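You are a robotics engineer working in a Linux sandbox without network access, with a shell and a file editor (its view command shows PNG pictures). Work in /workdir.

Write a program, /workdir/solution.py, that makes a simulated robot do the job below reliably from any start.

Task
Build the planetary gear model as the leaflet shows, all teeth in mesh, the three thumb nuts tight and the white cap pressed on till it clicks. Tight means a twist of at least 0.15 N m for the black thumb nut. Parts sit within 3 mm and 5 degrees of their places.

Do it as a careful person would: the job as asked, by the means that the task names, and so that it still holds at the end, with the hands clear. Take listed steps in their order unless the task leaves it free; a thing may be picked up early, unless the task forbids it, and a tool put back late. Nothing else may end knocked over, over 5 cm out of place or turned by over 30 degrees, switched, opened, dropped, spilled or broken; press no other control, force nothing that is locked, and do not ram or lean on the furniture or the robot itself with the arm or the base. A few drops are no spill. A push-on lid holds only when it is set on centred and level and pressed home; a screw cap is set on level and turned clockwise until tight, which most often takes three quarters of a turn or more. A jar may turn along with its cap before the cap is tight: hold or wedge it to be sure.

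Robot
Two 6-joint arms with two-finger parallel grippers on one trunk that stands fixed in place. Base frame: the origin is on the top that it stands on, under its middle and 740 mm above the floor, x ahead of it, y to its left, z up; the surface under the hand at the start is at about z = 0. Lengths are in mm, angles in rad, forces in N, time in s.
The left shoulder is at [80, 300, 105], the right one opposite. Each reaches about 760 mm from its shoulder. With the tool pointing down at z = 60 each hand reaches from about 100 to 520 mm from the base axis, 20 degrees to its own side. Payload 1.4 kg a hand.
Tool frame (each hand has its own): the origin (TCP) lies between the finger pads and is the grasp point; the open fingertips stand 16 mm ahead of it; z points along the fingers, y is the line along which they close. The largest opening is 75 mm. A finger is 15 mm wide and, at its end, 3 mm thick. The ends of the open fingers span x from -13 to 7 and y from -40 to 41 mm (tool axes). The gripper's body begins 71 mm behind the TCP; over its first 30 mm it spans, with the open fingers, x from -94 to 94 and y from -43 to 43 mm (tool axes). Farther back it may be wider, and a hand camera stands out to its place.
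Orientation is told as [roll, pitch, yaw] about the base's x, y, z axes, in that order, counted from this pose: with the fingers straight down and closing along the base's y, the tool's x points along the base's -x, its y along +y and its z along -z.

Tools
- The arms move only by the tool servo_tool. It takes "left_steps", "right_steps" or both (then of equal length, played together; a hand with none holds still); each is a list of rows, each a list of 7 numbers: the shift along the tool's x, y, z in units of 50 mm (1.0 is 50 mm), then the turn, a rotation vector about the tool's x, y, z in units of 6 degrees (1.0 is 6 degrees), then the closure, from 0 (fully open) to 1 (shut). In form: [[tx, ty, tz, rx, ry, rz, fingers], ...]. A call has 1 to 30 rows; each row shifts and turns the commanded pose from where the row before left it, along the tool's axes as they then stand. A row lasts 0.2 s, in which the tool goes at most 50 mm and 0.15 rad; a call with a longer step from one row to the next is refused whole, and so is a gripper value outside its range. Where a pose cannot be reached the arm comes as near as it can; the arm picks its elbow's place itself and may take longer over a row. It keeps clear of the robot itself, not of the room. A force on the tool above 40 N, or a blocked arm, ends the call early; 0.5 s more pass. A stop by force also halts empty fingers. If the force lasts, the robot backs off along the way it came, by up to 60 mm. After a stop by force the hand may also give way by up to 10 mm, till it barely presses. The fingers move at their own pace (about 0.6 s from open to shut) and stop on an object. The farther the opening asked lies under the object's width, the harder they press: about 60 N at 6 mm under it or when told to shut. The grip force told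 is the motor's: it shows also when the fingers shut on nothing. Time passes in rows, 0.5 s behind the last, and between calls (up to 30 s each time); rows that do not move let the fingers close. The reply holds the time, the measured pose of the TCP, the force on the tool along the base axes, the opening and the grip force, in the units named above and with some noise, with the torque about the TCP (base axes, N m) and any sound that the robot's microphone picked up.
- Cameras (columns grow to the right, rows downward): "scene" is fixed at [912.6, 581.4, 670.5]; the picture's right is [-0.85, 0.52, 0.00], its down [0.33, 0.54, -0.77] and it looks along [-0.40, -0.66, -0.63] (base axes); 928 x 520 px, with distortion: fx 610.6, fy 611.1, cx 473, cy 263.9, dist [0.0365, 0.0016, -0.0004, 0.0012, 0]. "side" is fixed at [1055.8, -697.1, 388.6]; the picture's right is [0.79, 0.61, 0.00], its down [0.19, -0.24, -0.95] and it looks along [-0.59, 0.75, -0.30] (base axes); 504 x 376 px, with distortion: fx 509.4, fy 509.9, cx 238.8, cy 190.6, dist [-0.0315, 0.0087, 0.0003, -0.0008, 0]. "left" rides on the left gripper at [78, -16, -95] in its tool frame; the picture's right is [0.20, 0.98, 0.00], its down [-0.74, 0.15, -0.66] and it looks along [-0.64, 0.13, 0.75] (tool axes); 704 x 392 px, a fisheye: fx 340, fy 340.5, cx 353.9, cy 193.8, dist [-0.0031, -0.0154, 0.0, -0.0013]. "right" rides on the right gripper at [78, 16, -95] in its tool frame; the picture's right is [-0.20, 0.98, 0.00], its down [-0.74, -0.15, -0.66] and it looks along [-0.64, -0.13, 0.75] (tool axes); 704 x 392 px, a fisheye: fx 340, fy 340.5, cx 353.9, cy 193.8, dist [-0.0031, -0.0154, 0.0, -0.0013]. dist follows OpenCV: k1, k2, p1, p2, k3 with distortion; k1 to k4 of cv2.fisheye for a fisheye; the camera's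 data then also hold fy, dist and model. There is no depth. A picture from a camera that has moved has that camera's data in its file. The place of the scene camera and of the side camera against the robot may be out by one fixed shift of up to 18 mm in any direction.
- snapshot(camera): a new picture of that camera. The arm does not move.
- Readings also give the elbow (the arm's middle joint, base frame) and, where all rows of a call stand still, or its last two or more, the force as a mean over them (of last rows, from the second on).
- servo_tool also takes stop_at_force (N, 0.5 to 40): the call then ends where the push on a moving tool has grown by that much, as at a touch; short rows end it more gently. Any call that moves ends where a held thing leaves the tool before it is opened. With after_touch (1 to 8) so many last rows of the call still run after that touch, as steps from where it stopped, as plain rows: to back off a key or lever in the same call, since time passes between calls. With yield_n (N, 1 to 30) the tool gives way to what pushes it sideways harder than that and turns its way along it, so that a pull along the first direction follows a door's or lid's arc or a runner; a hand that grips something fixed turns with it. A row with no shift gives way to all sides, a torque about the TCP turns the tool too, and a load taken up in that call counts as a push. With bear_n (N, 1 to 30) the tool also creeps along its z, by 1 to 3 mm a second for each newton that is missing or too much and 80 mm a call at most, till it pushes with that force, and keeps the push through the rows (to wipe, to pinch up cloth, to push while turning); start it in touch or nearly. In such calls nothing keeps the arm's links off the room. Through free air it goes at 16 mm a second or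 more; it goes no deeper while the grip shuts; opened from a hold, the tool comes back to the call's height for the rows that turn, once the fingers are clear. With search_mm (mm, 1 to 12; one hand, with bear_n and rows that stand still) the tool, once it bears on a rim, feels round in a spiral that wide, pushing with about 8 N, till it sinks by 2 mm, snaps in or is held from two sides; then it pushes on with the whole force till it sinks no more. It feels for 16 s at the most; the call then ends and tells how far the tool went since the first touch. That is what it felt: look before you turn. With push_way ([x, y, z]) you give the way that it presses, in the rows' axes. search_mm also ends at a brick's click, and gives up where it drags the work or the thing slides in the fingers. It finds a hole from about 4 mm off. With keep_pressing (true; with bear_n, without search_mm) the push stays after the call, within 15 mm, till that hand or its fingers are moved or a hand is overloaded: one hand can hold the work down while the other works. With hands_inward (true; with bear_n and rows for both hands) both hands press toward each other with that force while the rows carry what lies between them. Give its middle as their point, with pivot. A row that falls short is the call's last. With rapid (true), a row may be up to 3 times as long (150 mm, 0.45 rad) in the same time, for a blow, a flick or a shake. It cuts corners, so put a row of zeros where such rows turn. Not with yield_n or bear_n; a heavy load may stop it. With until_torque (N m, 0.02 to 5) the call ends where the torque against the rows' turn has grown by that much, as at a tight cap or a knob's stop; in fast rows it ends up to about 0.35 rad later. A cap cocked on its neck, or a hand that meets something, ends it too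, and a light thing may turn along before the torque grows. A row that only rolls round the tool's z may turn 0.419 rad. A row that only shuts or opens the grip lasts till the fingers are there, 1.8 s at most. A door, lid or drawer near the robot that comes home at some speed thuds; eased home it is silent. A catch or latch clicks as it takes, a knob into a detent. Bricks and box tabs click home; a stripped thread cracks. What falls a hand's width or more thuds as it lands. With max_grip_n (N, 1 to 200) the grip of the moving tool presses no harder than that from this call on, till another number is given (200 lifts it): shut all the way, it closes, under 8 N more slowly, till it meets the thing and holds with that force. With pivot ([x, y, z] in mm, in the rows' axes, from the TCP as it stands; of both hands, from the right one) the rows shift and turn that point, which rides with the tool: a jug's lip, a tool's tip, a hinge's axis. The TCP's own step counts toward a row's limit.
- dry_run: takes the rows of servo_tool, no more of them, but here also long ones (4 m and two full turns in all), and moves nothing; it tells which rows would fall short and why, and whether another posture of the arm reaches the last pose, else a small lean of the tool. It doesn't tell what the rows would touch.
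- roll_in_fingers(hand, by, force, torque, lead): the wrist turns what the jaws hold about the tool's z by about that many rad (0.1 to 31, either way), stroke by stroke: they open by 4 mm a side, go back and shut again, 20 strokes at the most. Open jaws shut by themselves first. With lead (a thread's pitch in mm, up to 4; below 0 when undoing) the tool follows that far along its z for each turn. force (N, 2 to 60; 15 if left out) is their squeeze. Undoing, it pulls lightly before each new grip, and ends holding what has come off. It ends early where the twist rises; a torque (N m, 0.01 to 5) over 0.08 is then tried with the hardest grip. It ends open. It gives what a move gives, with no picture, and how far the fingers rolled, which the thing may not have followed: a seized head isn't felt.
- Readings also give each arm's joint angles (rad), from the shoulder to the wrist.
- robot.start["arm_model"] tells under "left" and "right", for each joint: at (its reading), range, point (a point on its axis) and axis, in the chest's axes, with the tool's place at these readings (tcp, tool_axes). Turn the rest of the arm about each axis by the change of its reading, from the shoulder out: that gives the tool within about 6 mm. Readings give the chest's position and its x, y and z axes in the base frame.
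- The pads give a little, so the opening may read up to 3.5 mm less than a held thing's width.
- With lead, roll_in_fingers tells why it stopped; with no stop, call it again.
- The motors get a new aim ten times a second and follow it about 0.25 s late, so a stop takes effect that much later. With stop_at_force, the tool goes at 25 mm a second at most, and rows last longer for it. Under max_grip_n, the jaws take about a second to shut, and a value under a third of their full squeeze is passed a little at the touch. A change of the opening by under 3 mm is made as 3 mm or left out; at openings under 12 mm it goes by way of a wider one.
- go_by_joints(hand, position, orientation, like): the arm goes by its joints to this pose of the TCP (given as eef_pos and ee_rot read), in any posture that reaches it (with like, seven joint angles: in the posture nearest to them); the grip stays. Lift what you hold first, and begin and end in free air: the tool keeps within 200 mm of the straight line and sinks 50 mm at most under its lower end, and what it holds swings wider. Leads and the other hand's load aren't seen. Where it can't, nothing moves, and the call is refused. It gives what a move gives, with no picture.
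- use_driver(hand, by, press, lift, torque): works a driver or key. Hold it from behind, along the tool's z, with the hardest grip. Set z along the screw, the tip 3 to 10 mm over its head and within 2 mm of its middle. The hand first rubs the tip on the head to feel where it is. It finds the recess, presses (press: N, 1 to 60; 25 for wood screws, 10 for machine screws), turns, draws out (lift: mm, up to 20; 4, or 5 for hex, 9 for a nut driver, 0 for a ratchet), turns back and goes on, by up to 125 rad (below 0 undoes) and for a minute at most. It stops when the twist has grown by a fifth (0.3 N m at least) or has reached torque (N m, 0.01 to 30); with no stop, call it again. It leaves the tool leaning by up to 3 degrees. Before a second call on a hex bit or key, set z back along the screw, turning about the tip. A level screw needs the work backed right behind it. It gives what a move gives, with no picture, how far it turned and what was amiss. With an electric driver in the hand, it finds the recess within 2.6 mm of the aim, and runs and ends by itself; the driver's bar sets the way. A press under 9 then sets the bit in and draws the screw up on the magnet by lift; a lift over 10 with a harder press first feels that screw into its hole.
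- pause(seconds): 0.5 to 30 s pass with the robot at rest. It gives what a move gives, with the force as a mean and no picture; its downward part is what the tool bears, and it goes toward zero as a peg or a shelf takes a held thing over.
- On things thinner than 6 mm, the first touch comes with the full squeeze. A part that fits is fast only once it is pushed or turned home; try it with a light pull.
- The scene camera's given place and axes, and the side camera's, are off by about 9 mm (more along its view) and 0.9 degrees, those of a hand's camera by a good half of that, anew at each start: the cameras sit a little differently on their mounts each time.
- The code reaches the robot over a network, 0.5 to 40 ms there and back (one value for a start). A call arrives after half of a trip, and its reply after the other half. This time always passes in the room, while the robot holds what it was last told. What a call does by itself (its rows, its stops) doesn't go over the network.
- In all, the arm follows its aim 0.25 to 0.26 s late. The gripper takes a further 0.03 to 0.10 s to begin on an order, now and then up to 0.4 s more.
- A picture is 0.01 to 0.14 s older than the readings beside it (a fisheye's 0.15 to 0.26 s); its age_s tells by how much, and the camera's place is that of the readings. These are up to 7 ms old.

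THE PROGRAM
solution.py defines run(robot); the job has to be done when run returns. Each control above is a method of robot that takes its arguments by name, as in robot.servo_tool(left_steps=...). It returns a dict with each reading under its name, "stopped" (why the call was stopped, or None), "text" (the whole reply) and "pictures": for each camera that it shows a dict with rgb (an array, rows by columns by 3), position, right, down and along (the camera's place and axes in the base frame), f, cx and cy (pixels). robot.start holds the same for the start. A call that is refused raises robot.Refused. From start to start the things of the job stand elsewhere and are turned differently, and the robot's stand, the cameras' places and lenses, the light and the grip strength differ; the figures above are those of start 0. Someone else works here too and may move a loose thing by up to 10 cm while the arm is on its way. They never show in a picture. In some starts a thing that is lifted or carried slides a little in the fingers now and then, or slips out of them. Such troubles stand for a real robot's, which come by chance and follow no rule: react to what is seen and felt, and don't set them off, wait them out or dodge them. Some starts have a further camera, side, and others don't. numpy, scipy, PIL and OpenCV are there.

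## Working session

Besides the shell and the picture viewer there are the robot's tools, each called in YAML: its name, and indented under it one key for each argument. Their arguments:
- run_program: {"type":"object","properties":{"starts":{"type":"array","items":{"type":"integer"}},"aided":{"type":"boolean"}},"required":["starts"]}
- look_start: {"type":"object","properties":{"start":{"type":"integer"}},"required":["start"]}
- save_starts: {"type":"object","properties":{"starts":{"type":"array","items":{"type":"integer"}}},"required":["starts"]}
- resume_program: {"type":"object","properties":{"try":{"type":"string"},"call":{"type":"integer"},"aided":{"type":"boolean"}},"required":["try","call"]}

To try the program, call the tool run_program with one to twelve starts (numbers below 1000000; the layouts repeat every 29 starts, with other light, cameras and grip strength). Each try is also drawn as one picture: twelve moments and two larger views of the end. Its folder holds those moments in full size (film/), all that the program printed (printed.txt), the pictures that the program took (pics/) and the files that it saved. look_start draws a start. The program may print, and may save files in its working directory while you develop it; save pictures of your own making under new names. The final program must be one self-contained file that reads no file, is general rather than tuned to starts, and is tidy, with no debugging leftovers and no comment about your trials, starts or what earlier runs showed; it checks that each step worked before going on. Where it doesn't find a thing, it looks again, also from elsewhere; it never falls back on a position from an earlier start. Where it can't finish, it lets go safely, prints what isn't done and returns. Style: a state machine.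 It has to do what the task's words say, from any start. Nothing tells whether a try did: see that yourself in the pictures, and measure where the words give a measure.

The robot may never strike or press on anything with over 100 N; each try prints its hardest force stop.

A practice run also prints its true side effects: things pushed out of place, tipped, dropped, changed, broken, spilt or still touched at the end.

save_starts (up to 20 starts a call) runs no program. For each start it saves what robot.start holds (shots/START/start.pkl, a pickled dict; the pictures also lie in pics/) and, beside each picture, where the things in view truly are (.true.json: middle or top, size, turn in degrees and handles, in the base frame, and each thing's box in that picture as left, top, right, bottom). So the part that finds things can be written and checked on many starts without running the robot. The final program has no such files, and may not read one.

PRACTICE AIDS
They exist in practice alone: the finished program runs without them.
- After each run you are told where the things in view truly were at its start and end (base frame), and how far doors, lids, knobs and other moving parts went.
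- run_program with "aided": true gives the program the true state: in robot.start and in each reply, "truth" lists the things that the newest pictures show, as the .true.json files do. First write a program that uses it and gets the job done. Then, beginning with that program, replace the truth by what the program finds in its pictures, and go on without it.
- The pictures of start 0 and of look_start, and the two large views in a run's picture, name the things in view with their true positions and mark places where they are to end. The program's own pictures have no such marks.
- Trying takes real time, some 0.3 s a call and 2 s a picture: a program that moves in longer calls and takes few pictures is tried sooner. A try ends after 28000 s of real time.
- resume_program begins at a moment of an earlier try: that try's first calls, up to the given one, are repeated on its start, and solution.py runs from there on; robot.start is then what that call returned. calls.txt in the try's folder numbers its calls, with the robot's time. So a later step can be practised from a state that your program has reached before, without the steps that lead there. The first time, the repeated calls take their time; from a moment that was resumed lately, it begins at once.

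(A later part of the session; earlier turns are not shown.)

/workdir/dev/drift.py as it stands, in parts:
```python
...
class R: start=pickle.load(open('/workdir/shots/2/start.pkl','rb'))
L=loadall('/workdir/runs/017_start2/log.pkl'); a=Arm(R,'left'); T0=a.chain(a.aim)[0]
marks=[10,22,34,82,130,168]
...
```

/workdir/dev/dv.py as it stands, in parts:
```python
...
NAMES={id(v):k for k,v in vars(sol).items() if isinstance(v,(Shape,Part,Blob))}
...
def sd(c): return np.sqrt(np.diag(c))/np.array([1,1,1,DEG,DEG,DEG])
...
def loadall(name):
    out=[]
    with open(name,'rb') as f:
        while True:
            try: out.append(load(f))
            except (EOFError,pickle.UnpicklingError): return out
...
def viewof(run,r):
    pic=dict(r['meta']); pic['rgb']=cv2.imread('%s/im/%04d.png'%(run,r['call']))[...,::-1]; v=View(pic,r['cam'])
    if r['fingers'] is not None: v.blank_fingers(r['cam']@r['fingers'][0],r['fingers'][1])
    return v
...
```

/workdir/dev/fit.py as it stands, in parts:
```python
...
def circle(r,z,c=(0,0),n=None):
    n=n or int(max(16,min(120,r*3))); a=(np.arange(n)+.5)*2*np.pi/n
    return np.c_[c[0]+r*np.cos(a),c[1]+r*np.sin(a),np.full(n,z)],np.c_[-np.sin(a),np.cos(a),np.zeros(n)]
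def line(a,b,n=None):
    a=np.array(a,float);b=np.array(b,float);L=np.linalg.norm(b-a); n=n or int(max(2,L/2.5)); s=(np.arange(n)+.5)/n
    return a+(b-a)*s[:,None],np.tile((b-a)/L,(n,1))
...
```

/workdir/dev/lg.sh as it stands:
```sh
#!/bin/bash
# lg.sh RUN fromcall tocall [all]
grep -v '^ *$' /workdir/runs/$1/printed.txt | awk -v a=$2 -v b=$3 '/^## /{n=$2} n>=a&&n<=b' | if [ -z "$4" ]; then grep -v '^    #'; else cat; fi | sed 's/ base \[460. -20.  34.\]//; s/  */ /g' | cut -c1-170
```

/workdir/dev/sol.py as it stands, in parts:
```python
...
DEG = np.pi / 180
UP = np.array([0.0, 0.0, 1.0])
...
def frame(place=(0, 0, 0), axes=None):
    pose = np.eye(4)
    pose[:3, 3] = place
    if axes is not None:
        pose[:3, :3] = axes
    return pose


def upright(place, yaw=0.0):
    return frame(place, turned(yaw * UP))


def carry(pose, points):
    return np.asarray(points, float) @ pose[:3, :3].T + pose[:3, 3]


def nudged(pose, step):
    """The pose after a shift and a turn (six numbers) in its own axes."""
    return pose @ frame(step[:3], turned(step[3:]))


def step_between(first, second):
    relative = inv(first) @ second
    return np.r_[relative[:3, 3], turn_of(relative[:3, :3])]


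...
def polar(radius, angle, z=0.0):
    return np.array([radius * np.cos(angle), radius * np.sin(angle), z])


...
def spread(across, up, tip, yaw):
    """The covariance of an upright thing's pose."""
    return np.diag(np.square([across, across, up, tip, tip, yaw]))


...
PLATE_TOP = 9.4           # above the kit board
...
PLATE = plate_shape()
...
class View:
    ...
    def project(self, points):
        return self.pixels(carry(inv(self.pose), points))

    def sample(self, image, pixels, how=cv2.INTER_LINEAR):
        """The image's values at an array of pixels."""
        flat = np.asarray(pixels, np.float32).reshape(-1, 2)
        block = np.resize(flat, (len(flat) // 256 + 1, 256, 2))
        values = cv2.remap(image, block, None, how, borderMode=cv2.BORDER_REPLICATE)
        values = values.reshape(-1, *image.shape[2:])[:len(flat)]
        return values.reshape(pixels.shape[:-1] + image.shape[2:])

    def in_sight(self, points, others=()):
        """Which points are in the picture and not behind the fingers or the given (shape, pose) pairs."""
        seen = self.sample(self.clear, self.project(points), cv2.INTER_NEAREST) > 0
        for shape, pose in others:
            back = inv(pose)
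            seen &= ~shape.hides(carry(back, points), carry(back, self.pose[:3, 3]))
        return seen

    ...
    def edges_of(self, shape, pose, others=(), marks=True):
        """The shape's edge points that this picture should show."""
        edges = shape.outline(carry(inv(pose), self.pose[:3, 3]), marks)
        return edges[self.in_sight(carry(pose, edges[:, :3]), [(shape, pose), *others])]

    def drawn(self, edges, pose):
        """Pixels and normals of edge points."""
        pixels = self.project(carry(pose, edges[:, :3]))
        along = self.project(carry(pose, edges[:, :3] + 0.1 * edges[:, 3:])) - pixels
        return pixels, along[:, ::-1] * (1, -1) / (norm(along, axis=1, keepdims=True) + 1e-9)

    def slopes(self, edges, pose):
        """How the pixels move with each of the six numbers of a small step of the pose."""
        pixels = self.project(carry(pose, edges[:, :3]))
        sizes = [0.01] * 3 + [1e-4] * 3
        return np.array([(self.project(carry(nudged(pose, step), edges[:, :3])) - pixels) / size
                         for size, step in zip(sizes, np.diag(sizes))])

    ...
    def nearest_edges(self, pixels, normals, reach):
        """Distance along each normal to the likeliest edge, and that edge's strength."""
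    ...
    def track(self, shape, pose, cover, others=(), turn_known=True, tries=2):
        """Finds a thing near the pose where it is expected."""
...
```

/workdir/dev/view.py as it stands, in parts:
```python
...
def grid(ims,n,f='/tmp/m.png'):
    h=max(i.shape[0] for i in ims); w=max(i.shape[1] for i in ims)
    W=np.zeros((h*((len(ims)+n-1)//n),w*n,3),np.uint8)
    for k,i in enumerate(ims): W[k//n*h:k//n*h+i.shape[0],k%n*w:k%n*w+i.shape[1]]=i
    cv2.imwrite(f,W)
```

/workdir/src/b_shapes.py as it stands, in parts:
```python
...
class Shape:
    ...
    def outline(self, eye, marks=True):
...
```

```bash
cd /workdir; dev/lg.sh 019_start2 150 800 | head -100; ls start0/pics shots | head -50
```

```text
## 150 push_home bearing [0 0] t=184 real=411
 => 155 off [-0.4 0.78 2.18] tip [ 0.11 -0. ] yaw -0.7 F [ 0.2 -1.2 -0.4] w 26.6 TRUE [0. 0.] z 1.6 yaw 71.0 tilt 0
## 155 let_go bearing [0 0] t=190 real=444
## 159 choose_job bearing [0 0] t=195 real=452
## 159 find_part sun gear [0 0] t=195 real=452
## 162 take_part sun gear [0 0] t=199 real=457
 settle True 7 [-0.29 0.3 -0.2 ] [-0.15 -0.76 -0.02] q2 1.91
## 177 carry_part sun gear [0 0] t=215 real=484
 => 180 off [ 3.68 -1.11 65.01] tip [-3.93 3.49] yaw 0.7 F [ 0.2 -0.3 -0.1] w 49.4 TRUE [1. 1.] z 61.6 yaw 80.0 tilt 5
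## 180 line_up sun gear [0 0] t=219 real=490
 => 183 off [ 1.43 0.68 29.19] tip [-0.5 0.77] yaw 0.2 F [-4. 3.1 -0.7] w 49.4 TRUE [0. 1.] z 28.6 yaw 80.0 tilt 1
 settle True 4 [-0.21 -0.56 -3.71] [ 0.59 -0.79 -1.1 ] q2 0.74
## 187 pass_gate sun gear [0 0] t=227 real=503
 => 192 off [-0.93 -0.41 10.1 ] tip [ 1.36 -0. ] yaw 1.2 F [-7. 6. -3.8] w 49.4 TRUE [-1. 0.] z 9.6 yaw 81.0 tilt 1
## 192 line_up sun gear [0 0] t=232 real=514
 settle True 6 [ 0.25 -0.2 -2.25] [-0.52 -0.92 0.83] q2 0.73
 => 200 off [ 0.09 -0.05 12.02] tip [ 0.69 -0.38] yaw -1.0 F [-1.6 2.8 -1.6] w 49.4 TRUE [-1. 0.] z 11.6 yaw 79.0 tilt 1
## 200 pass_gate sun gear [0 0] t=239 real=525
 => 205 off [ 0.69 -0.08 3.07] tip [ 1.22 -0.94] yaw -0.8 F [-7.4 5.9 -3.3] w 49.4 TRUE [ 0. -1.] z 2.6 yaw 79.0 tilt 1
## 205 push_home sun gear [0 0] t=244 real=542
 => 210 off [ 0.6 -0.01 2.59] tip [ 0.13 -0.1 ] yaw -0.7 F [-4.4 2.9 -1.9] w 49.4 TRUE [0. 0.] z 2.6 yaw 79.0 tilt 0
## 210 let_go sun gear [0 0] t=250 real=571
## 214 choose_job sun gear [0 0] t=255 real=577
## 214 find_part hand wheel [0 0] t=255 real=577
## 217 take_part hand wheel [0 0] t=259 real=581
 settle True 6 [ 0.68 -0.03 0.03] [-0.76 -0.66 -0.17] q2 1.66
## 231 carry_part hand wheel [0 0] t=274 real=603
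 => 234 off [-0.57 0.85 81.99] tip [-0.83 0.28] yaw 0.2 F [-7.6 6.1 -4.6] w 52.4 TRUE [-1. 0.] z 80.6 yaw 73.0 tilt 0
## 234 line_up hand wheel [0 0] t=278 real=610
 => 237 off [ 0.93 0.84 74.85] tip [-0.34 0.44] yaw -0.6 F [-7.5 7.3 -4.1] w 52.4 TRUE [1. 1.] z 72.6 yaw 100.0 tilt 1
 settle True 2 [-0.27 -0.35 -4.88] [-0.24 -0.83 0.11] q2 0.70
## 239 pass_gate hand wheel [0 0] t=288 real=625
 => 244 off [-0.95 -0.92 54.74] tip [ 1.27 -0.88] yaw -0.5 F [-2.6 3.9 -2.6] w 52.4 TRUE [ 0. -1.] z 51.6 yaw 101.0 tilt 2
## 244 line_up hand wheel [0 0] t=293 real=647
 settle False 12 [-0.64 -0.41 -3.76] [-0.9 -1.21 -1.72] q2 0.70
 => 258 off [ 0.56 -0.57 55.51] tip [ 0.91 -0.58] yaw 1.6 F [-0.6 -1.2 0.6] w 52.4 TRUE [ 1. -1.] z 52.6 yaw 103.0 tilt 2
## 258 pass_gate hand wheel [0 0] t=306 real=680
 => 263 off [ 0.58 -0.46 54.61] tip [ 0.9 -0.74] yaw 1.5 F [-3.9 3.1 -2.7] w 52.4 TRUE [ 1. -1.] z 51.6 yaw 103.0 tilt 2
## 263 line_up hand wheel [0 0] t=310 real=704
 settle False 12 [-0.57 -0.17 -3.41] [-1.11 -1.05 -1.65] q2 0.69
 => 277 off [-0.16 -1.07 55.4 ] tip [ 0.86 -0.79] yaw 1.4 F [ 0.2 -0.8 -0.9] w 52.4 TRUE [ 0. -2.] z 52.6 yaw 103.0 tilt 2
 settle True 8 [-0.13 0.22 -2.99] [-1.05 -1.19 -1.46] q2 0.70
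 => 287 off [ 0.73 -0.29 54.56] tip [ 0.84 -0.94] yaw 1.3 F [ 1.4 -2.1 0.5] w 52.4 TRUE [ 1. -1.] z 51.6 yaw 103.0 tilt 2
## 287 pass_gate hand wheel [0 0] t=332 real=785
 => 292 off [ 0.77 -0.18 54.36] tip [ 0.92 -0.93] yaw 1.1 F [-1.8 1.9 -1.2] w 52.4 TRUE [ 1. -1.] z 51.6 yaw 103.0 tilt 2
## 292 line_up hand wheel [0 0] t=337 real=812
 settle False 12 [-0.13 0.93 -2.82] [-1.1 -1.37 -1.15] q2 0.69
 => 306 off [-0.13 -0.31 54.55] tip [ 1.09 -0.68] yaw 1.1 F [-4.2 3. -2.8] w 52.4 TRUE [ 0. -1.] z 51.6 yaw 103.0 tilt 2
 settle True 8 [-0.33 0.12 -3.72] [-1.14 -1.17 -1.64] q2 0.69
 => 316 off [-0.5 -0.03 55.44] tip [ 0.93 -1.02] yaw 1.5 F [-0.9 1.5 -0.7] w 52.4 TRUE [ 0. -1.] z 52.6 yaw 103.0 tilt 2
## 316 pass_gate hand wheel [0 0] t=358 real=877
 => 321 off [ 0.02 -0.09 54.35] tip [ 1.1 -1.22] yaw 1.5 F [-0.1 -0.2 0.4] w 52.4 TRUE [ 1. -1.] z 51.6 yaw 103.0 tilt 2
## 321 line_up hand wheel [0 0] t=363 real=901
 settle False 12 [ 0.29 -0.32 -2.84] [-1.19 -1.36 -1.53] q2 0.67
 => 335 off [ 1.12 -0.08 54.62] tip [ 1.04 -0.91] yaw 1.5 F [-1.2 1.2 -1. ] w 52.4 TRUE [ 2. -1.] z 51.6 yaw 104.0 tilt 2
## 335 pass_gate hand wheel [0 0] t=375 real=958
 => 340 off [ 1.19 -0.3 54.73] tip [ 1.08 -0.9 ] yaw 1.4 F [-2.6 3.8 -2.1] w 52.4 TRUE [ 2. -1.] z 51.6 yaw 104.0 tilt 2
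## 340 line_up hand wheel [0 0] t=380 real=985
 settle True 7 [-0.26 0.03 -3.6 ] [-0.91 -1.11 -1.54] q2 0.67
 => 349 off [ 0.52 -0.27 55.42] tip [ 0.78 -0.62] yaw 4.7 F [-0.1 -0.3 -0.5] w 52.4 TRUE [ 1. -1.] z 53.6 yaw 107.0 tilt 2
## 349 pass_gate hand wheel [0 0] t=388 real=1005
 => 354 off [ 0.61 -0.38 54.49] tip [ 0.82 -0.62] yaw 4.6 F [-5. 4.1 -3.2] w 52.4 TRUE [ 1. -1.] z 51.6 yaw 107.0 tilt 2
## 354 line_up hand wheel [0 0] t=393 real=1027
 settle True 7 [-0.04 0.14 -2.45] [-0.91 -0.75 -1.38] q2 0.74
 => 363 off [ 0.63 0.02 54.1 ] tip [ 0.84 -1.01] yaw -1.6 F [ 5.3 -4.7 3. ] w 52.4 TRUE [ 1. -1.] z 51.6 yaw 101.0 tilt 2
## 363 pass_gate hand wheel [0 0] t=401 real=1060
 => 368 off [ 0.59 -0.02 54.34] tip [ 0.95 -1.11] yaw -1.6 F [-1.7 2.3 -1.3] w 52.4 TRUE [ 1. -1.] z 51.6 yaw 101.0 tilt 2
## 368 line_up hand wheel [0 0] t=406 real=1085
 settle False 12 [-0.63 0.62 -4.67] [-0.91 -1.02 -1.49] q2 0.74
 => 382 off [-1.42 -1.03 56.27] tip [ 0.41 -0.47] yaw 1.6 F [-1.8 0.5 -0.6] w 52.4 TRUE [-1. -2.] z 54.6 yaw 104.0 tilt 1
 settle True 2 [-0.26 0.22 -4.29] [-0.93 -0.95 -1.64] q2 0.74
 => 386 off [-2.21 -0.66 56.28] tip [ 0.52 -0.58] yaw 1.7 F [-5.1 4.8 -3.9] w 52.4 TRUE [-2. -1.] z 53.6 yaw 104.0 tilt 1
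 settle True 8 [-0.16 0.01 -3.09] [-0.81 -0.97 -1.61] q2 0.74
 => 396 off [-0.87 0.45 54.42] tip [ 0.65 -0.35] yaw 1.5 F [-0.1 0. -0.2] w 52.4 TRUE [-1. 0.] z 52.6 yaw 103.0 tilt 2
 settle True 7 [ 0.12 0.33 -3.94] [-0.71 -0.97 -1.5 ] q2 0.73
 => 405 off [-1.61 0.37 55.76] tip [ 0.61 -0.45] yaw 1.3 F [-0.5 0.5 -0.9] w 52.4 TRUE [-1. 0.] z 53.6 yaw 104.0 tilt 2
## 405 pass_gate hand wheel [0 0] t=439 real=1207
 => 410 off [-0.39 0.33 54.44] tip [ 0.5 -0.87] yaw 1.5 F [-4.9 3.3 -2.9] w 52.4 TRUE [0. 0.] z 52.6 yaw 104.0 tilt 2
## 410 line_up hand wheel [0 0] t=444 real=1225
 settle True 5 [-0.2 0.2 -4.33] [-0.88 -0.33 -1.27] q2 0.72
 => 417 off [ 2.45 -0.66 56.28] tip [ 0.02 -0.37] yaw 1.5 F [-1.9 1.6 -2.2] w 52.4 TRUE [ 3. -1.] z 54.6 yaw 104.0 tilt 1
## 417 pass_gate hand wheel [0 0] t=450 real=1248
 => 422 off [ 2.32 -0.62 55.01] tip [ 0.2 -0.53] yaw 1.4 F [-0.5 1.3 -1.1] w 52.4 TRUE [ 3. -1.] z 52.6 yaw 103.0 tilt 1
## 422 line_up hand wheel [0 0] t=455 real=1272
 settle True 3 [-0.03 -0.12 -3.67] [-1.13 -0.88 -1.53] q2 0.72
 => 427 off [ 0.92 1.32 55.26] tip [ 0.48 -0.82] yaw 1.4 F [-0.1 0.6 0.5] w 52.4 TRUE [1. 1.] z 52.6 yaw 104.0 tilt 2
 settle True 1 [-0.21 0.11 -3.46] [-0.88 -0.93 -1.36] q2 0.72
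 => 430 off [ 0.53 0.5 55.1 ] tip [ 0.48 -0.35] yaw 1.2 F [-0.6 0.5 -1.3] w 52.4 TRUE [1. 0.] z 52.6 yaw 103.0 tilt 2
## 430 pass_gate hand wheel [0 0] t=461 real=1288
 => 435 off [ 0.94 0.19 54.14] tip [ 0.59 -0.63] yaw 0.9 F [-3.8 3.7 -3. ] w 52.4 TRUE [1. 0.] z 51.6 yaw 103.0 tilt 2
## 435 line_up hand wheel [0 0] t=466 real=1304
 settle True 4 [ 0.16 -0.17 -4.24] [-0.84 -0.85 -1.07] q2 0.70
 => 441 off [-0.37 -1.06 56.03] tip [ 0.74 -0.8 ] yaw 1.1 F [-1.6 1.8 -1.3] w 52.4 TRUE [ 0. -2.] z 53.6 yaw 104.0 tilt 2
## 441 pass_gate hand wheel [0 0] t=471 real=1318
 => 446 off [ 0.13 -0.38 54.4 ] tip [ 0.7 -1.1] yaw 1.1 F [-5. 4.7 -3.4] w 52.4 TRUE [ 1. -1.] z 51.6 yaw 104.0 tilt 2
Traceback (most recent call last):
 File "/workdir/dev/dv.py", line 84, in drive
 st=b.advance(st) if hasattr(b,'advance') else st()
 ~~^^
 File "/workdir/dev/sol.py", line 1177, in pass_gate
shots:
0
1
10
11
12
13
14
15
16
17
18
19
2
20
21
22
23
24
25
26
27
28
3
4
5
6
7
8
9

start0/pics:
000_left.json
000_left.png
000_right.json
000_right.png
000_scene.json
000_scene.png
000_side.json
000_side.png
```

```bash
cd /workdir; cat dev/ov.py dev/view.py; ls runs/019_start2/im | tr '\n' ' '; cat shots/0/pics/000_scene.true.json | head -c 2500
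```

```text
"""ov.py RUN call call ... [-z zoom] : overlays of the fits made in these pictures"""
from dv import *
from view import grid
def overlay(run,recs,s=2,box=None,last=False,dots=True):
    v=viewof(run,recs[0]); im=cv2.resize(np.clip(v.rgb[...,::-1],0,255).astype('u1'),None,fx=s,fy=s,interpolation=cv2.INTER_CUBIC)
    for r in recs:
        if r['shape'] is None or not dots: continue
        v.pose=r['cam']; e=v.edges_of(r['shape'],r['fit'].pose,r['others'])
        if len(e):
            for u in (v.project(carry(r['fit'].pose,e[:,:3]))+.5)*s-.5: cv2.circle(im,(int(u[0]*16),int(u[1]*16)),int(7*s**.7+3),(255,0,255) if r['shape'] is PLATE else (0,255,0) if r['shape'] in(RING,BEARING,WHEEL,NUT) else (0,0,255),-1,cv2.LINE_AA,4)
    if v.fisheye: im=im[::-1,::-1]
    if box: im=im[int(box[1]*s):int(box[3]*s),int(box[0]*s):int(box[2]*s)]
    im=im.copy(); cv2.putText(im,str(recs[0]['call']),(4,18),0,.6,(0,255,255),2); return im
if __name__=='__main__':
    import argparse; A=argparse.ArgumentParser(); A.add_argument('run'); A.add_argument('calls',type=int,nargs='+'); A.add_argument('-z',type=float,default=2); A.add_argument('-b',default='200,90,500,340'); A.add_argument('-n',type=int,default=3); A.add_argument('-r',action='store_true'); a=A.parse_args()
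    run=glob.glob('/workdir/runs/'+a.run)[0]; R=loadall(run+'/fits.pkl'); box=None if a.b=='all' else list(map(int,a.b.split(',')))
    grid([overlay(run,[r for r in R if r['call']==c],a.z,box,dots=not a.r) for c in a.calls],a.n)
import cv2, numpy as np
def crop(im,c,r,s,flip=True):
    if isinstance(im,str): im=cv2.imread(im)
    rx,ry=(r,r) if np.isscalar(r) else r
    M=np.array([[s,0,(rx-c[0])*s],[0,s,(ry-c[1])*s]],float)
    o=cv2.warpAffine(im,M,(int(2*rx*s),int(2*ry*s)),flags=cv2.INTER_CUBIC)
    return o[::-1,::-1].copy() if flip else o
def grid(ims,n,f='/tmp/m.png'):
    h=max(i.shape[0] for i in ims); w=max(i.shape[1] for i in ims)
    W=np.zeros((h*((len(ims)+n-1)//n),w*n,3),np.uint8)
    for k,i in enumerate(ims): W[k//n*h:k//n*h+i.shape[0],k%n*w:k%n*w+i.shape[1]]=i
    cv2.imwrite(f,W)
0001.png 0004.png 0008.png 0011.png 0014.png 0019.png 0023.png 0026.png 0029.png 0032.png 0033.png 0035.png 0039.png 0045.png 0050.png 0053.png 0056.png 0059.png 0062.png 0072.png 0075.png 0078.png 0089.png 0094.png 0097.png 0102.png 0116.png 0121.png 0128.png 0133.png 0145.png 0150.png 0155.png 0159.png 0162.png 0165.png 0177.png 0180.png 0183.png 0192.png 0200.png 0205.png 0210.png 0214.png 0217.png 0220.png 0231.png 0234.png 0237.png 0244.png 0258.png 0263.png 0277.png 0287.png 0292.png 0306.png 0316.png 0321.png 0335.png 0340.png 0349.png 0354.png 0363.png 0368.png 0382.png 0386.png 0396.png 0405.png 0410.png 0417.png 0422.png 0427.png 0430.png 0435.png 0441.png 0446.png {"time_s": 0.0, "things": [{"name": "sealed bearing", "centre": [555.0, 125.0, 13.0], "size": [28.0, 28.0, 8.0], "yaw": 90.0, "tilt": 0, "foot_top_z": [9.0, 17.0], "box": [509, 347, 530, 367]}, {"name": "sealed bearing", "centre": [555.0, -240.0, 13.0], "size": [28.0, 28.0, 8.0], "yaw": 90.0, "tilt": 0, "foot_top_z":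 [9.0, 17.0], "box": [395, 219, 411, 231]}, {"name": "sealed bearing", "centre": [555.0, -300.0, 13.0], "size": [28.0, 28.0, 8.0], "yaw": 90.0, "tilt": 0, "foot_top_z": [9.0, 17.0], "box": [381, 202, 397, 214]}, {"name": "sealed bearing", "centre": [555.0, -360.0, 13.0], "size": [28.0, 28.0, 8.0], "yaw": 90.0, "tilt": 0, "foot_top_z": [9.0, 17.0], "box": [368, 188, 383, 199]}, {"name": "sun gear", "centre": [375.0, 135.0, 39.0], "size": [51.0, 50.0, 60.0], "yaw": 90.0, "tilt": 0, "foot_top_z": [9.0, 69.0], "box": [604, 286, 640, 329]}, {"name": "planet gear", "centre": [370.0, -170.0, 18.0], "size": [51.0, 50.0, 17.0], "yaw": 90.0, "tilt": 0, "foot_top_z": [9.0, 26.0], "box": [497, 201, 525, 223]}, {"name": "planet gear", "centre": [455.0, -170.0, 18.0], "size": [51.0, 50.0, 17.0], "yaw": 90.0, "tilt": 0, "foot_top_z": [9.0, 26.0], "box": [457, 214, 486, 238]}, {"name": "planet gear", "centre": [540.0, -170.0, 18.0], "size": [51.0, 50.0, 17.0], "yaw": 90.0, "tilt": 0, "foot_top_z": [9.0, 26.0], "box": [415, 228, 444, 254]}, {"name": "ring gear", "centre": [415.0, -312.0, 19.0], "size": [156.0, 155.0, 19.0], "yaw": 90.0, "tilt": 0, "foot_top_z": [9.0, 28.0], "box": [411, 158, 492, 209]}, {"name": "planet carrier", "centre": [394.0, 275.0, 20.0], "size": [97.0, 86.0, 6.0], "yaw": 90.0, "tilt": 0, "foot_top_z": [17.0, 23.0], "box": [636, 364, 710, 419]}, {"name": "hand wheel", "centre": [470.0, 140.0, 16.0], "size": [54.0, 54.0, 14.0], "yaw": 90.0, "tilt": 0, "foot_top_z": [9.0, 23.0], "box": [555, 324, 594, 357]}, {"name": "black thumb nut", "centre": [555.0, 195.0, 16.0], "size": [24.0, 24.0, 14.0], "yaw": 90.0, "tilt": 0, "foot_top_z": [9.0, 23.0], "box": [540, 380, 559, 399]}, {"name": "black thumb nut", "centre": [555.0, 255.0, 16.0], "size": [24.0, 24.0, 14.0], "yaw":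 90.0, "tilt": 0, "foot_top_z": [9.0, 23.0], "box": [569, 412, 589, 432]}, {"name": "black thumb nut", "centre": [555.0, 315.0, 16.0], "size": [24.0, 24.0, 14.0], "yaw": 90.0, "tilt": 0, "foot_top_z": [9.0, 23.0], "box": [600, 447, 622, 470]}, {"name": "shaft cap", "centre": [495.0, 235.0, 16.0], "size": [20.0, 20.0, 14.0], "yaw": 90.0, "tilt": 0, "foot_top_z": [9.0, 23.0], "box
```

```bash
cd /workdir/dev; python ov.py 019_start2 162 165 177 183 210 214 217 220 231 234 237 244 -z 3 -b 270,110,450,290 -n 4 -r
```

```text
(no output)
```

View /tmp/m.png

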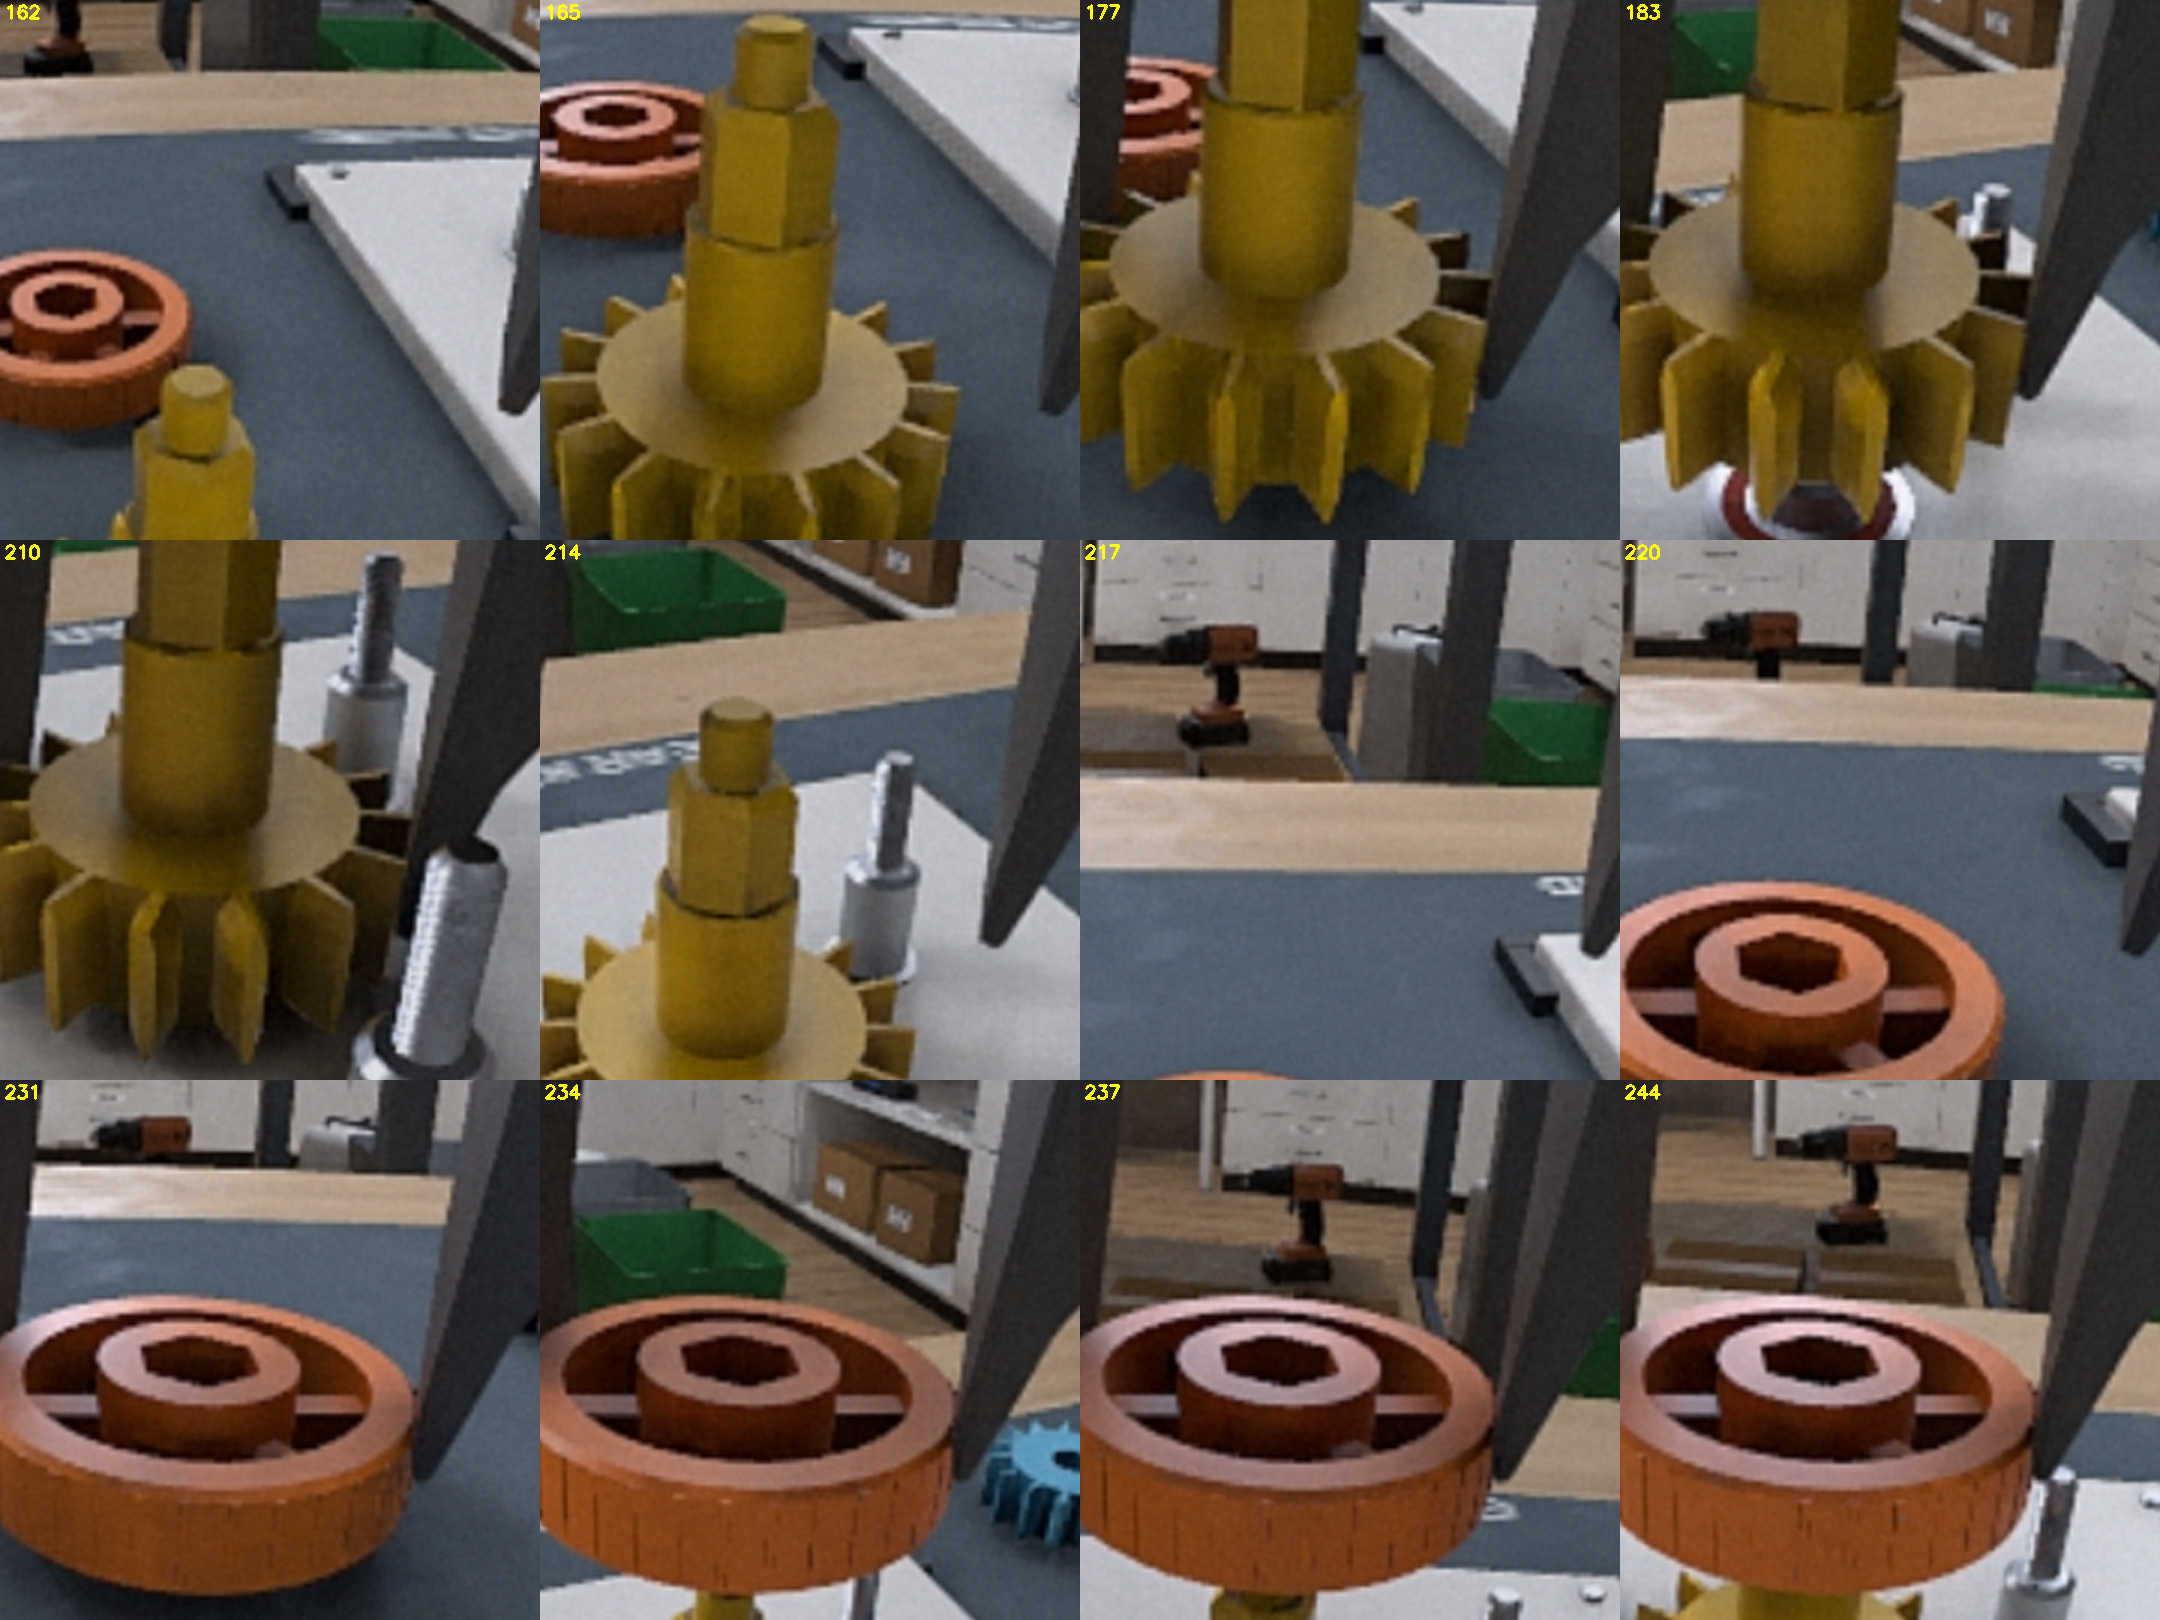

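```bash
cd /workdir/dev; python ov.py 019_start1 99 243 252 295 -z 3 -b 190,100,520,340 -n 2
```

```text
(no output)
```

View /tmp/m.png

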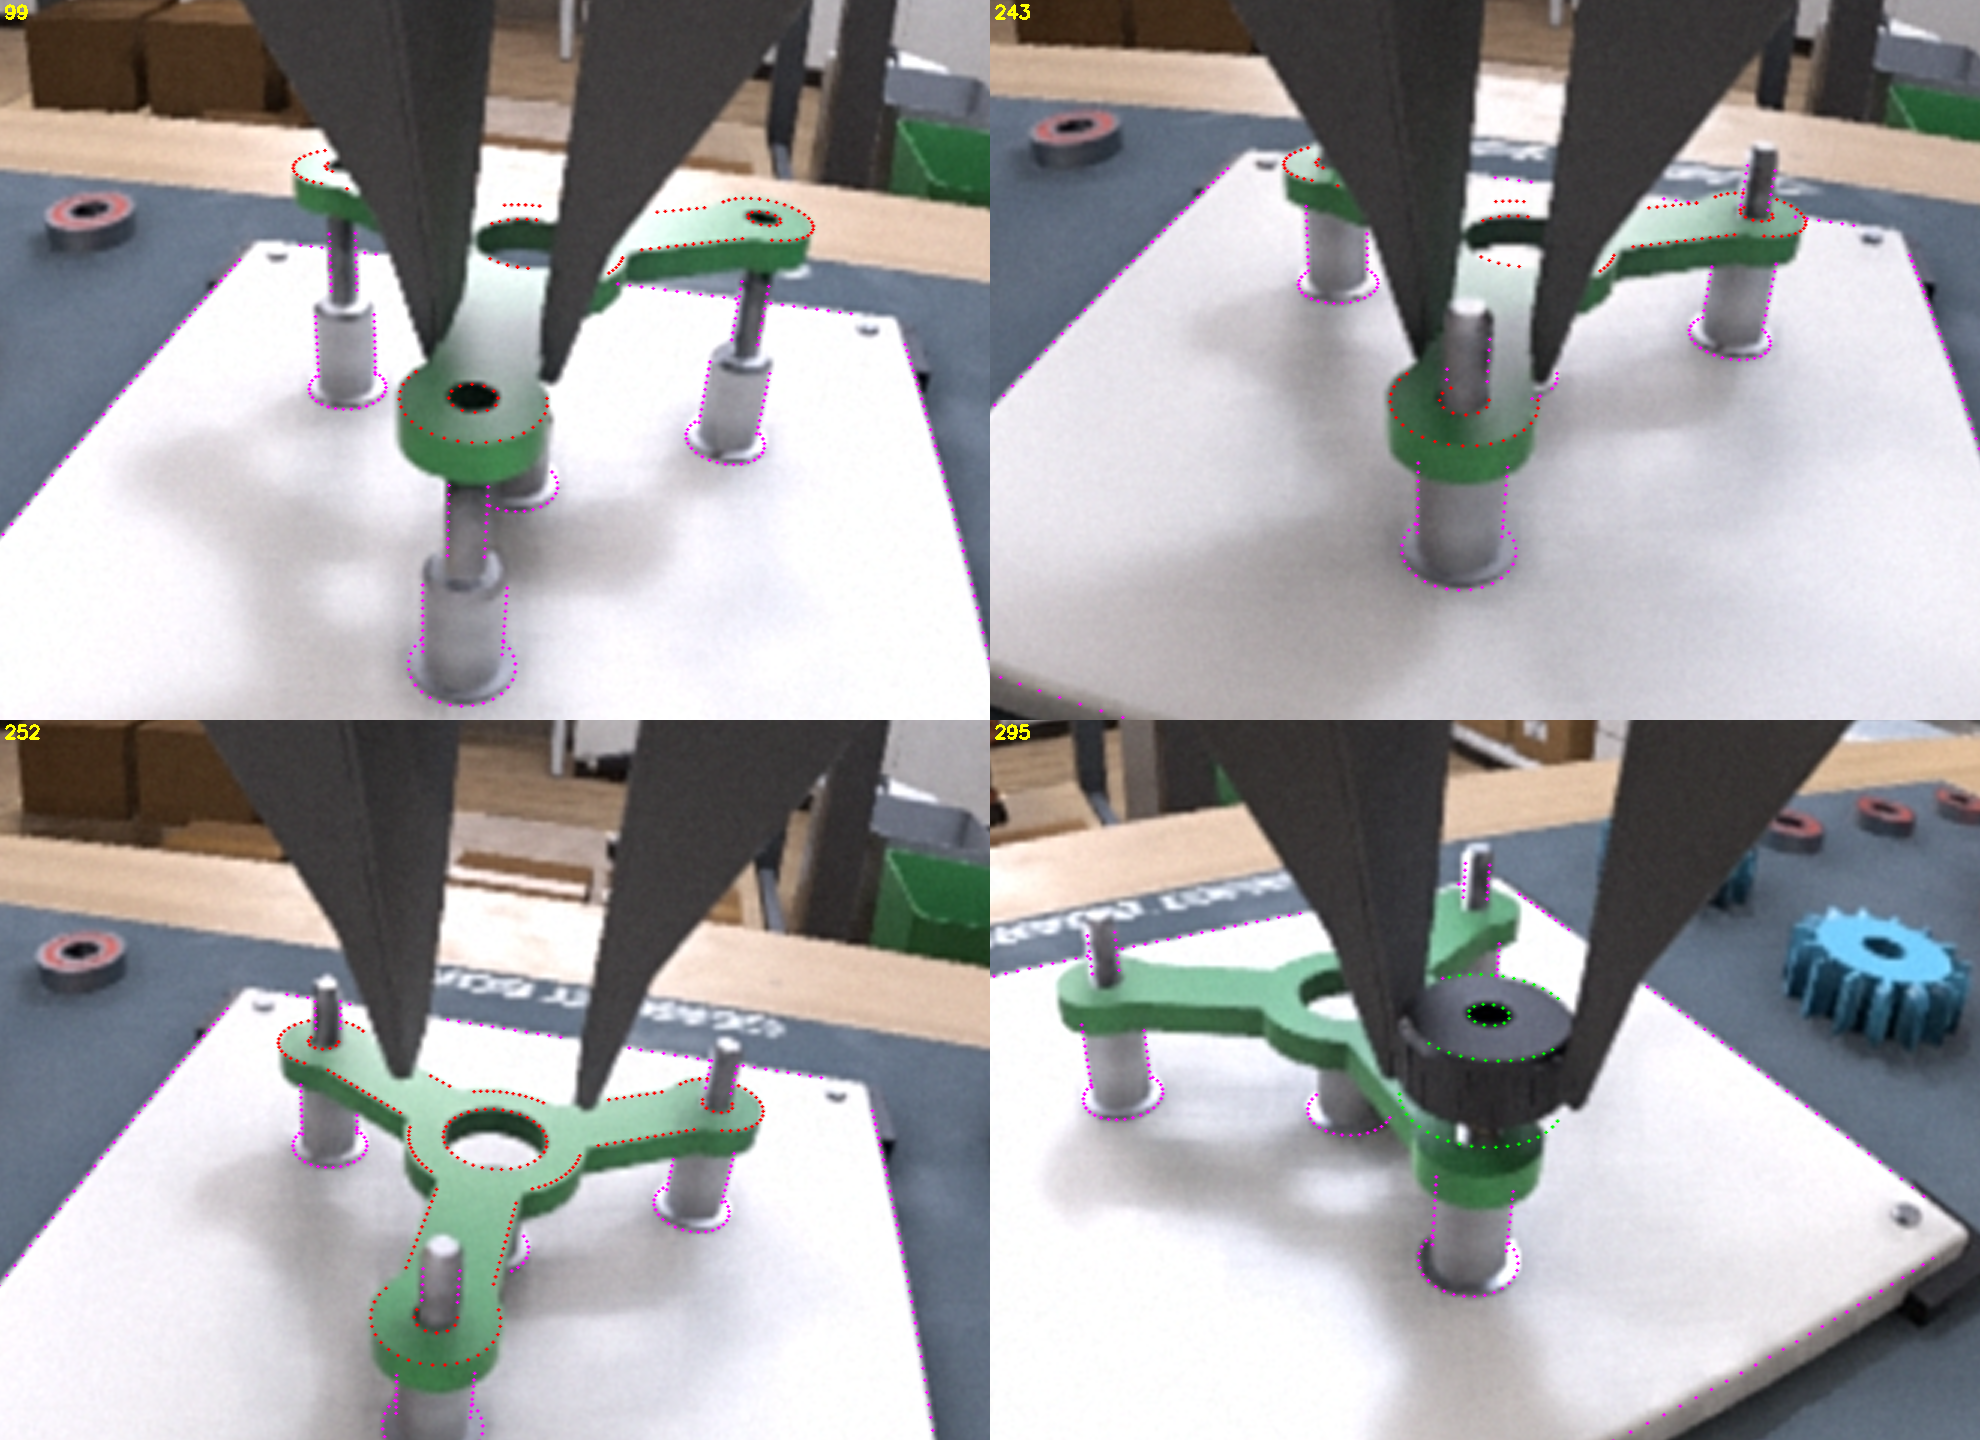

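```bash
cd /workdir/dev; cat > cal.py <<'EOF'
"""frames with a plate fit and the part's truth; shape calibration"""
from dv import *
from view import grid
KEY={'BEARING':'bearing','SUN':'sun','PLANET':'planet gear','RING':'ring','CARRIER':'carrier','NUT':'nut','WHEEL':'wheel','CAP':'cap'}
HEIGHT={'BEARING':8,'SUN':60,'PLANET':17,'RING':19,'CARRIER':6,'NUT':14,'WHEEL':14,'CAP':14}
def frames(runs,name):
    out=[]
    for run in runs:
        run='/workdir/runs/'+run; R=loadall(run+'/fits.pkl'); L={n:e for n,_,_,e in loadall(run+'/log.pkl')}
        for r in R:
            if NAMES.get(id(r['shape']))!=name or r['fit'].support<.4: continue
            p=[q for q in R if q['call']==r['call'] and q['shape'] is PLATE and q['fit'].support>.6]
            tr=L[r['call']].get('truth')
            if not p or not tr or (out and out[-1]['call']==r['call']): continue
            B=[t for t in tr if 'base' in t['name']]
            if not B: continue
            base=inv(p[-1]['cam'])@p[-1]['fit'].pose      # in the camera's frame
            est=inv(base)@inv(r['cam'])@r['fit'].pose
            O=np.array([*B[0]['centre'][:2],9+PLATE_TOP])
            c=[t for t in tr if KEY[name] in t['name']]
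            if not c: continue
            t=min(c,key=lambda t:norm(t['centre']-O-est[:3,3]))
            mid=np.array(t['centre'])-O
            v=viewof(run,r); oth=[(s,inv(base)@inv(r['cam'])@T) for s,T in r['others']]; v.pose=inv(base)
            out.append(dict(run=run,call=r['call'],view=v,est=est,mid=mid,t=t,others=oth))
    return out
def rect(v,pose,half,s=8):
    """the picture on the pose's xy plane"""
    g=np.mgrid[-half:half:1/s,-half:half:1/s]; P=np.stack([g[1],-g[0],0*g[0]],-1)
    return np.clip(v.sample(v.rgb,v.project(carry(pose,P)),cv2.INTER_CUBIC),0,255).astype('u1')[...,::-1].copy()
def side(v,pose,half,z0,z1,s=12,ahead=0):
    """the picture on the upright plane through the axis that faces the eye"""
    eye=carry(inv(pose),v.pose[:3,3]); a=np.arctan2(eye[1],eye[0]); g=np.mgrid[z1:z0:-1/s,-half:half:1/s]
    P=g[1][...,None]*polar(1,a+np.pi/2)+g[0][...,None]*UP+polar(ahead,a)
    im=np.clip(v.sample(v.rgb,v.project(carry(pose,P)),cv2.INTER_CUBIC),0,255).astype('u1')[...,::-1].copy()
    for z in range(int(z0),int(z1)):
        y=int((z1-z)*s); cv2.line(im,(0,y),(12 if z%5==0 else 5,y),(255,255,0),1)
        if z%5==0: cv2.putText(im,str(z),(14,y+4),0,.4,(255,255,0),1)
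    for x in range(-int(half),int(half)): cv2.line(im,(int((x+half)*s),0),(int((x+half)*s),12 if x%5==0 else 5),(255,255,0),1)
    return im
def dots(v,shape,pose,others,s=5,half=(70,55),z=5):
    c=v.project(carry(pose,(0,0,z))); M=np.array([[s,0,(half[0]-c[0])*s],[0,s,(half[1]-c[1])*s]],float)
    im=cv2.warpAffine(np.clip(v.rgb[...,::-1],0,255).astype('u1'),M,(2*half[0]*s,2*half[1]*s),flags=cv2.INTER_CUBIC)
    e=v.edges_of(shape,pose,others)
    for u in v.project(carry(pose,e[:,:3]))*s+M[:,2]: cv2.circle(im,(int(u[0]*16),int(u[1]*16)),20,(255,0,255),-1,cv2.LINE_AA,4)
    return im[::-1,::-1].copy()
def calibrate(F,make,theta,sig,iters=6,verbose=True):
    """F: frames with 'pose' (start) and 'prior' (pose, cover)"""
    theta=np.array(theta,float); t0=theta.copy(); n=len(theta); sig=np.ones(n)*sig
    for it in range(iters):
        shape=make(*theta); var=[make(*(theta+1e-4*d)) for d in np.eye(n)]
        H=np.diag(1/sig**2); g=-(theta-t0)/sig**2; keep=[]; sup=[]
        for f in F:
            v,pose=f['view'],f['pose']; eye=carry(inv(pose),v.pose[:3,3]); al=shape.outline(eye)
            ok=v.in_sight(carry(pose,al[:,:3]),[(shape,pose),*f['others']]); e=al[ok]
            px,nr=v.drawn(e,pose); gaps,st=v.nearest_edges(px,nr,3 if it<2 else 2)
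            A=(v.slopes(e,pose)*nr).sum(2).T
            Bm=[]
            for s in var:
                o=s.outline(eye); Bm.append(((v.project(carry(pose,o[ok][:,:3]))-px)*nr).sum(1)/1e-4 if len(o)==len(al) else np.zeros(len(e)))
            Bm=np.array(Bm).T
            w=np.clip(st/12-.25,0,1)/(1+(gaps/(1.5 if it<2 else .6))**2)/.7**2
            P=inv(f['prior'][1]); gone=step_between(f['prior'][0],pose)
            Haa=A.T@(A*w[:,None])+P; Hab=A.T@(Bm*w[:,None]); ga=A.T@(w*gaps)-P@gone
            H+=Bm.T@(Bm*w[:,None])-Hab.T@inv(Haa)@Hab; g+=Bm.T@(w*gaps)-Hab.T@inv(Haa)@ga; keep.append((Haa,Hab,ga)); sup.append(np.mean((st>5)&(abs(gaps)<.9)))
        d=np.linalg.solve(H,g); theta+=d
        for f,(Haa,Hab,ga) in zip(F,keep): f['pose']=nudged(f['pose'],np.linalg.solve(Haa,ga-Hab@d))
    if verbose: print('theta',theta,'\n   sd',np.sqrt(np.diag(inv(H))),'support %.2f'%np.mean(sup))
    return theta
def truth_prior(f,name,sd=.35,shift=(0,0,0)):
    est=f['est']; m=f['mid']-est[:3,:3]@(np.array([0,0,HEIGHT[name]/2])+shift)
    f['pose']=est.copy(); f['prior']=(frame(m,est[:3,:3]),spread(sd,sd,2*DEG,5*DEG))
def check(F,shape,label=''):
    """free fits against the truth, along and across the view"""
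    D=[]
    for f in F:
        fit=f['view'].track(shape,f['est'],spread(1.5,1.5,1.5*DEG,2*DEG),f['others']); d=fit.pose[:3,3]-f['prior'][0][:3,3]
        w=fit.pose[:2,3]-f['view'].pose[:2,3]; w/=norm(w); D.append([d[:2]@w,d[1]*w[0]-d[0]*w[1],d[2],fit.support,sd(fit.cover)[:2].max()]); f['fit']=fit
    D=np.array(D); print(label,len(D),'along,across,z,support,sd: mean',D.mean(0),'std',D.std(0)); return D
EOF
cat > /tmp/t1.py <<'EOF'
import sys; sys.path.insert(0,'/workdir/dev')
from cal import *
F=frames(['019_start1'],'CARRIER'); f=[f for f in F if f['call']==252][0]
a=rect(f['view'],upright((0,0,26.7)),60,7)
F=frames(['019_start1'],'NUT'); print([f['call'] for f in F]); f=[f for f in F if f['call']==295][0]
b=side(f['view'],upright((-45,0,32.6)),18,-14,24,20)
f=F[-1]; c=side(f['view'],upright((-45,0,28.6)),18,-14,24,20)
F=frames(['019_start2'],'SUN'); print([f['call'] for f in F]); f=[f for f in F if f['call']==214][0]
d=side(f['view'],upright((0,0,2.1)),18,10,66,15)
grid([a,b,c,d],4)
EOF
python /tmp/t1.py
```

```text
[272, 275, 281, 285, 290, 295, 451]
[180, 183, 192, 200, 205, 210, 214, 234]
```

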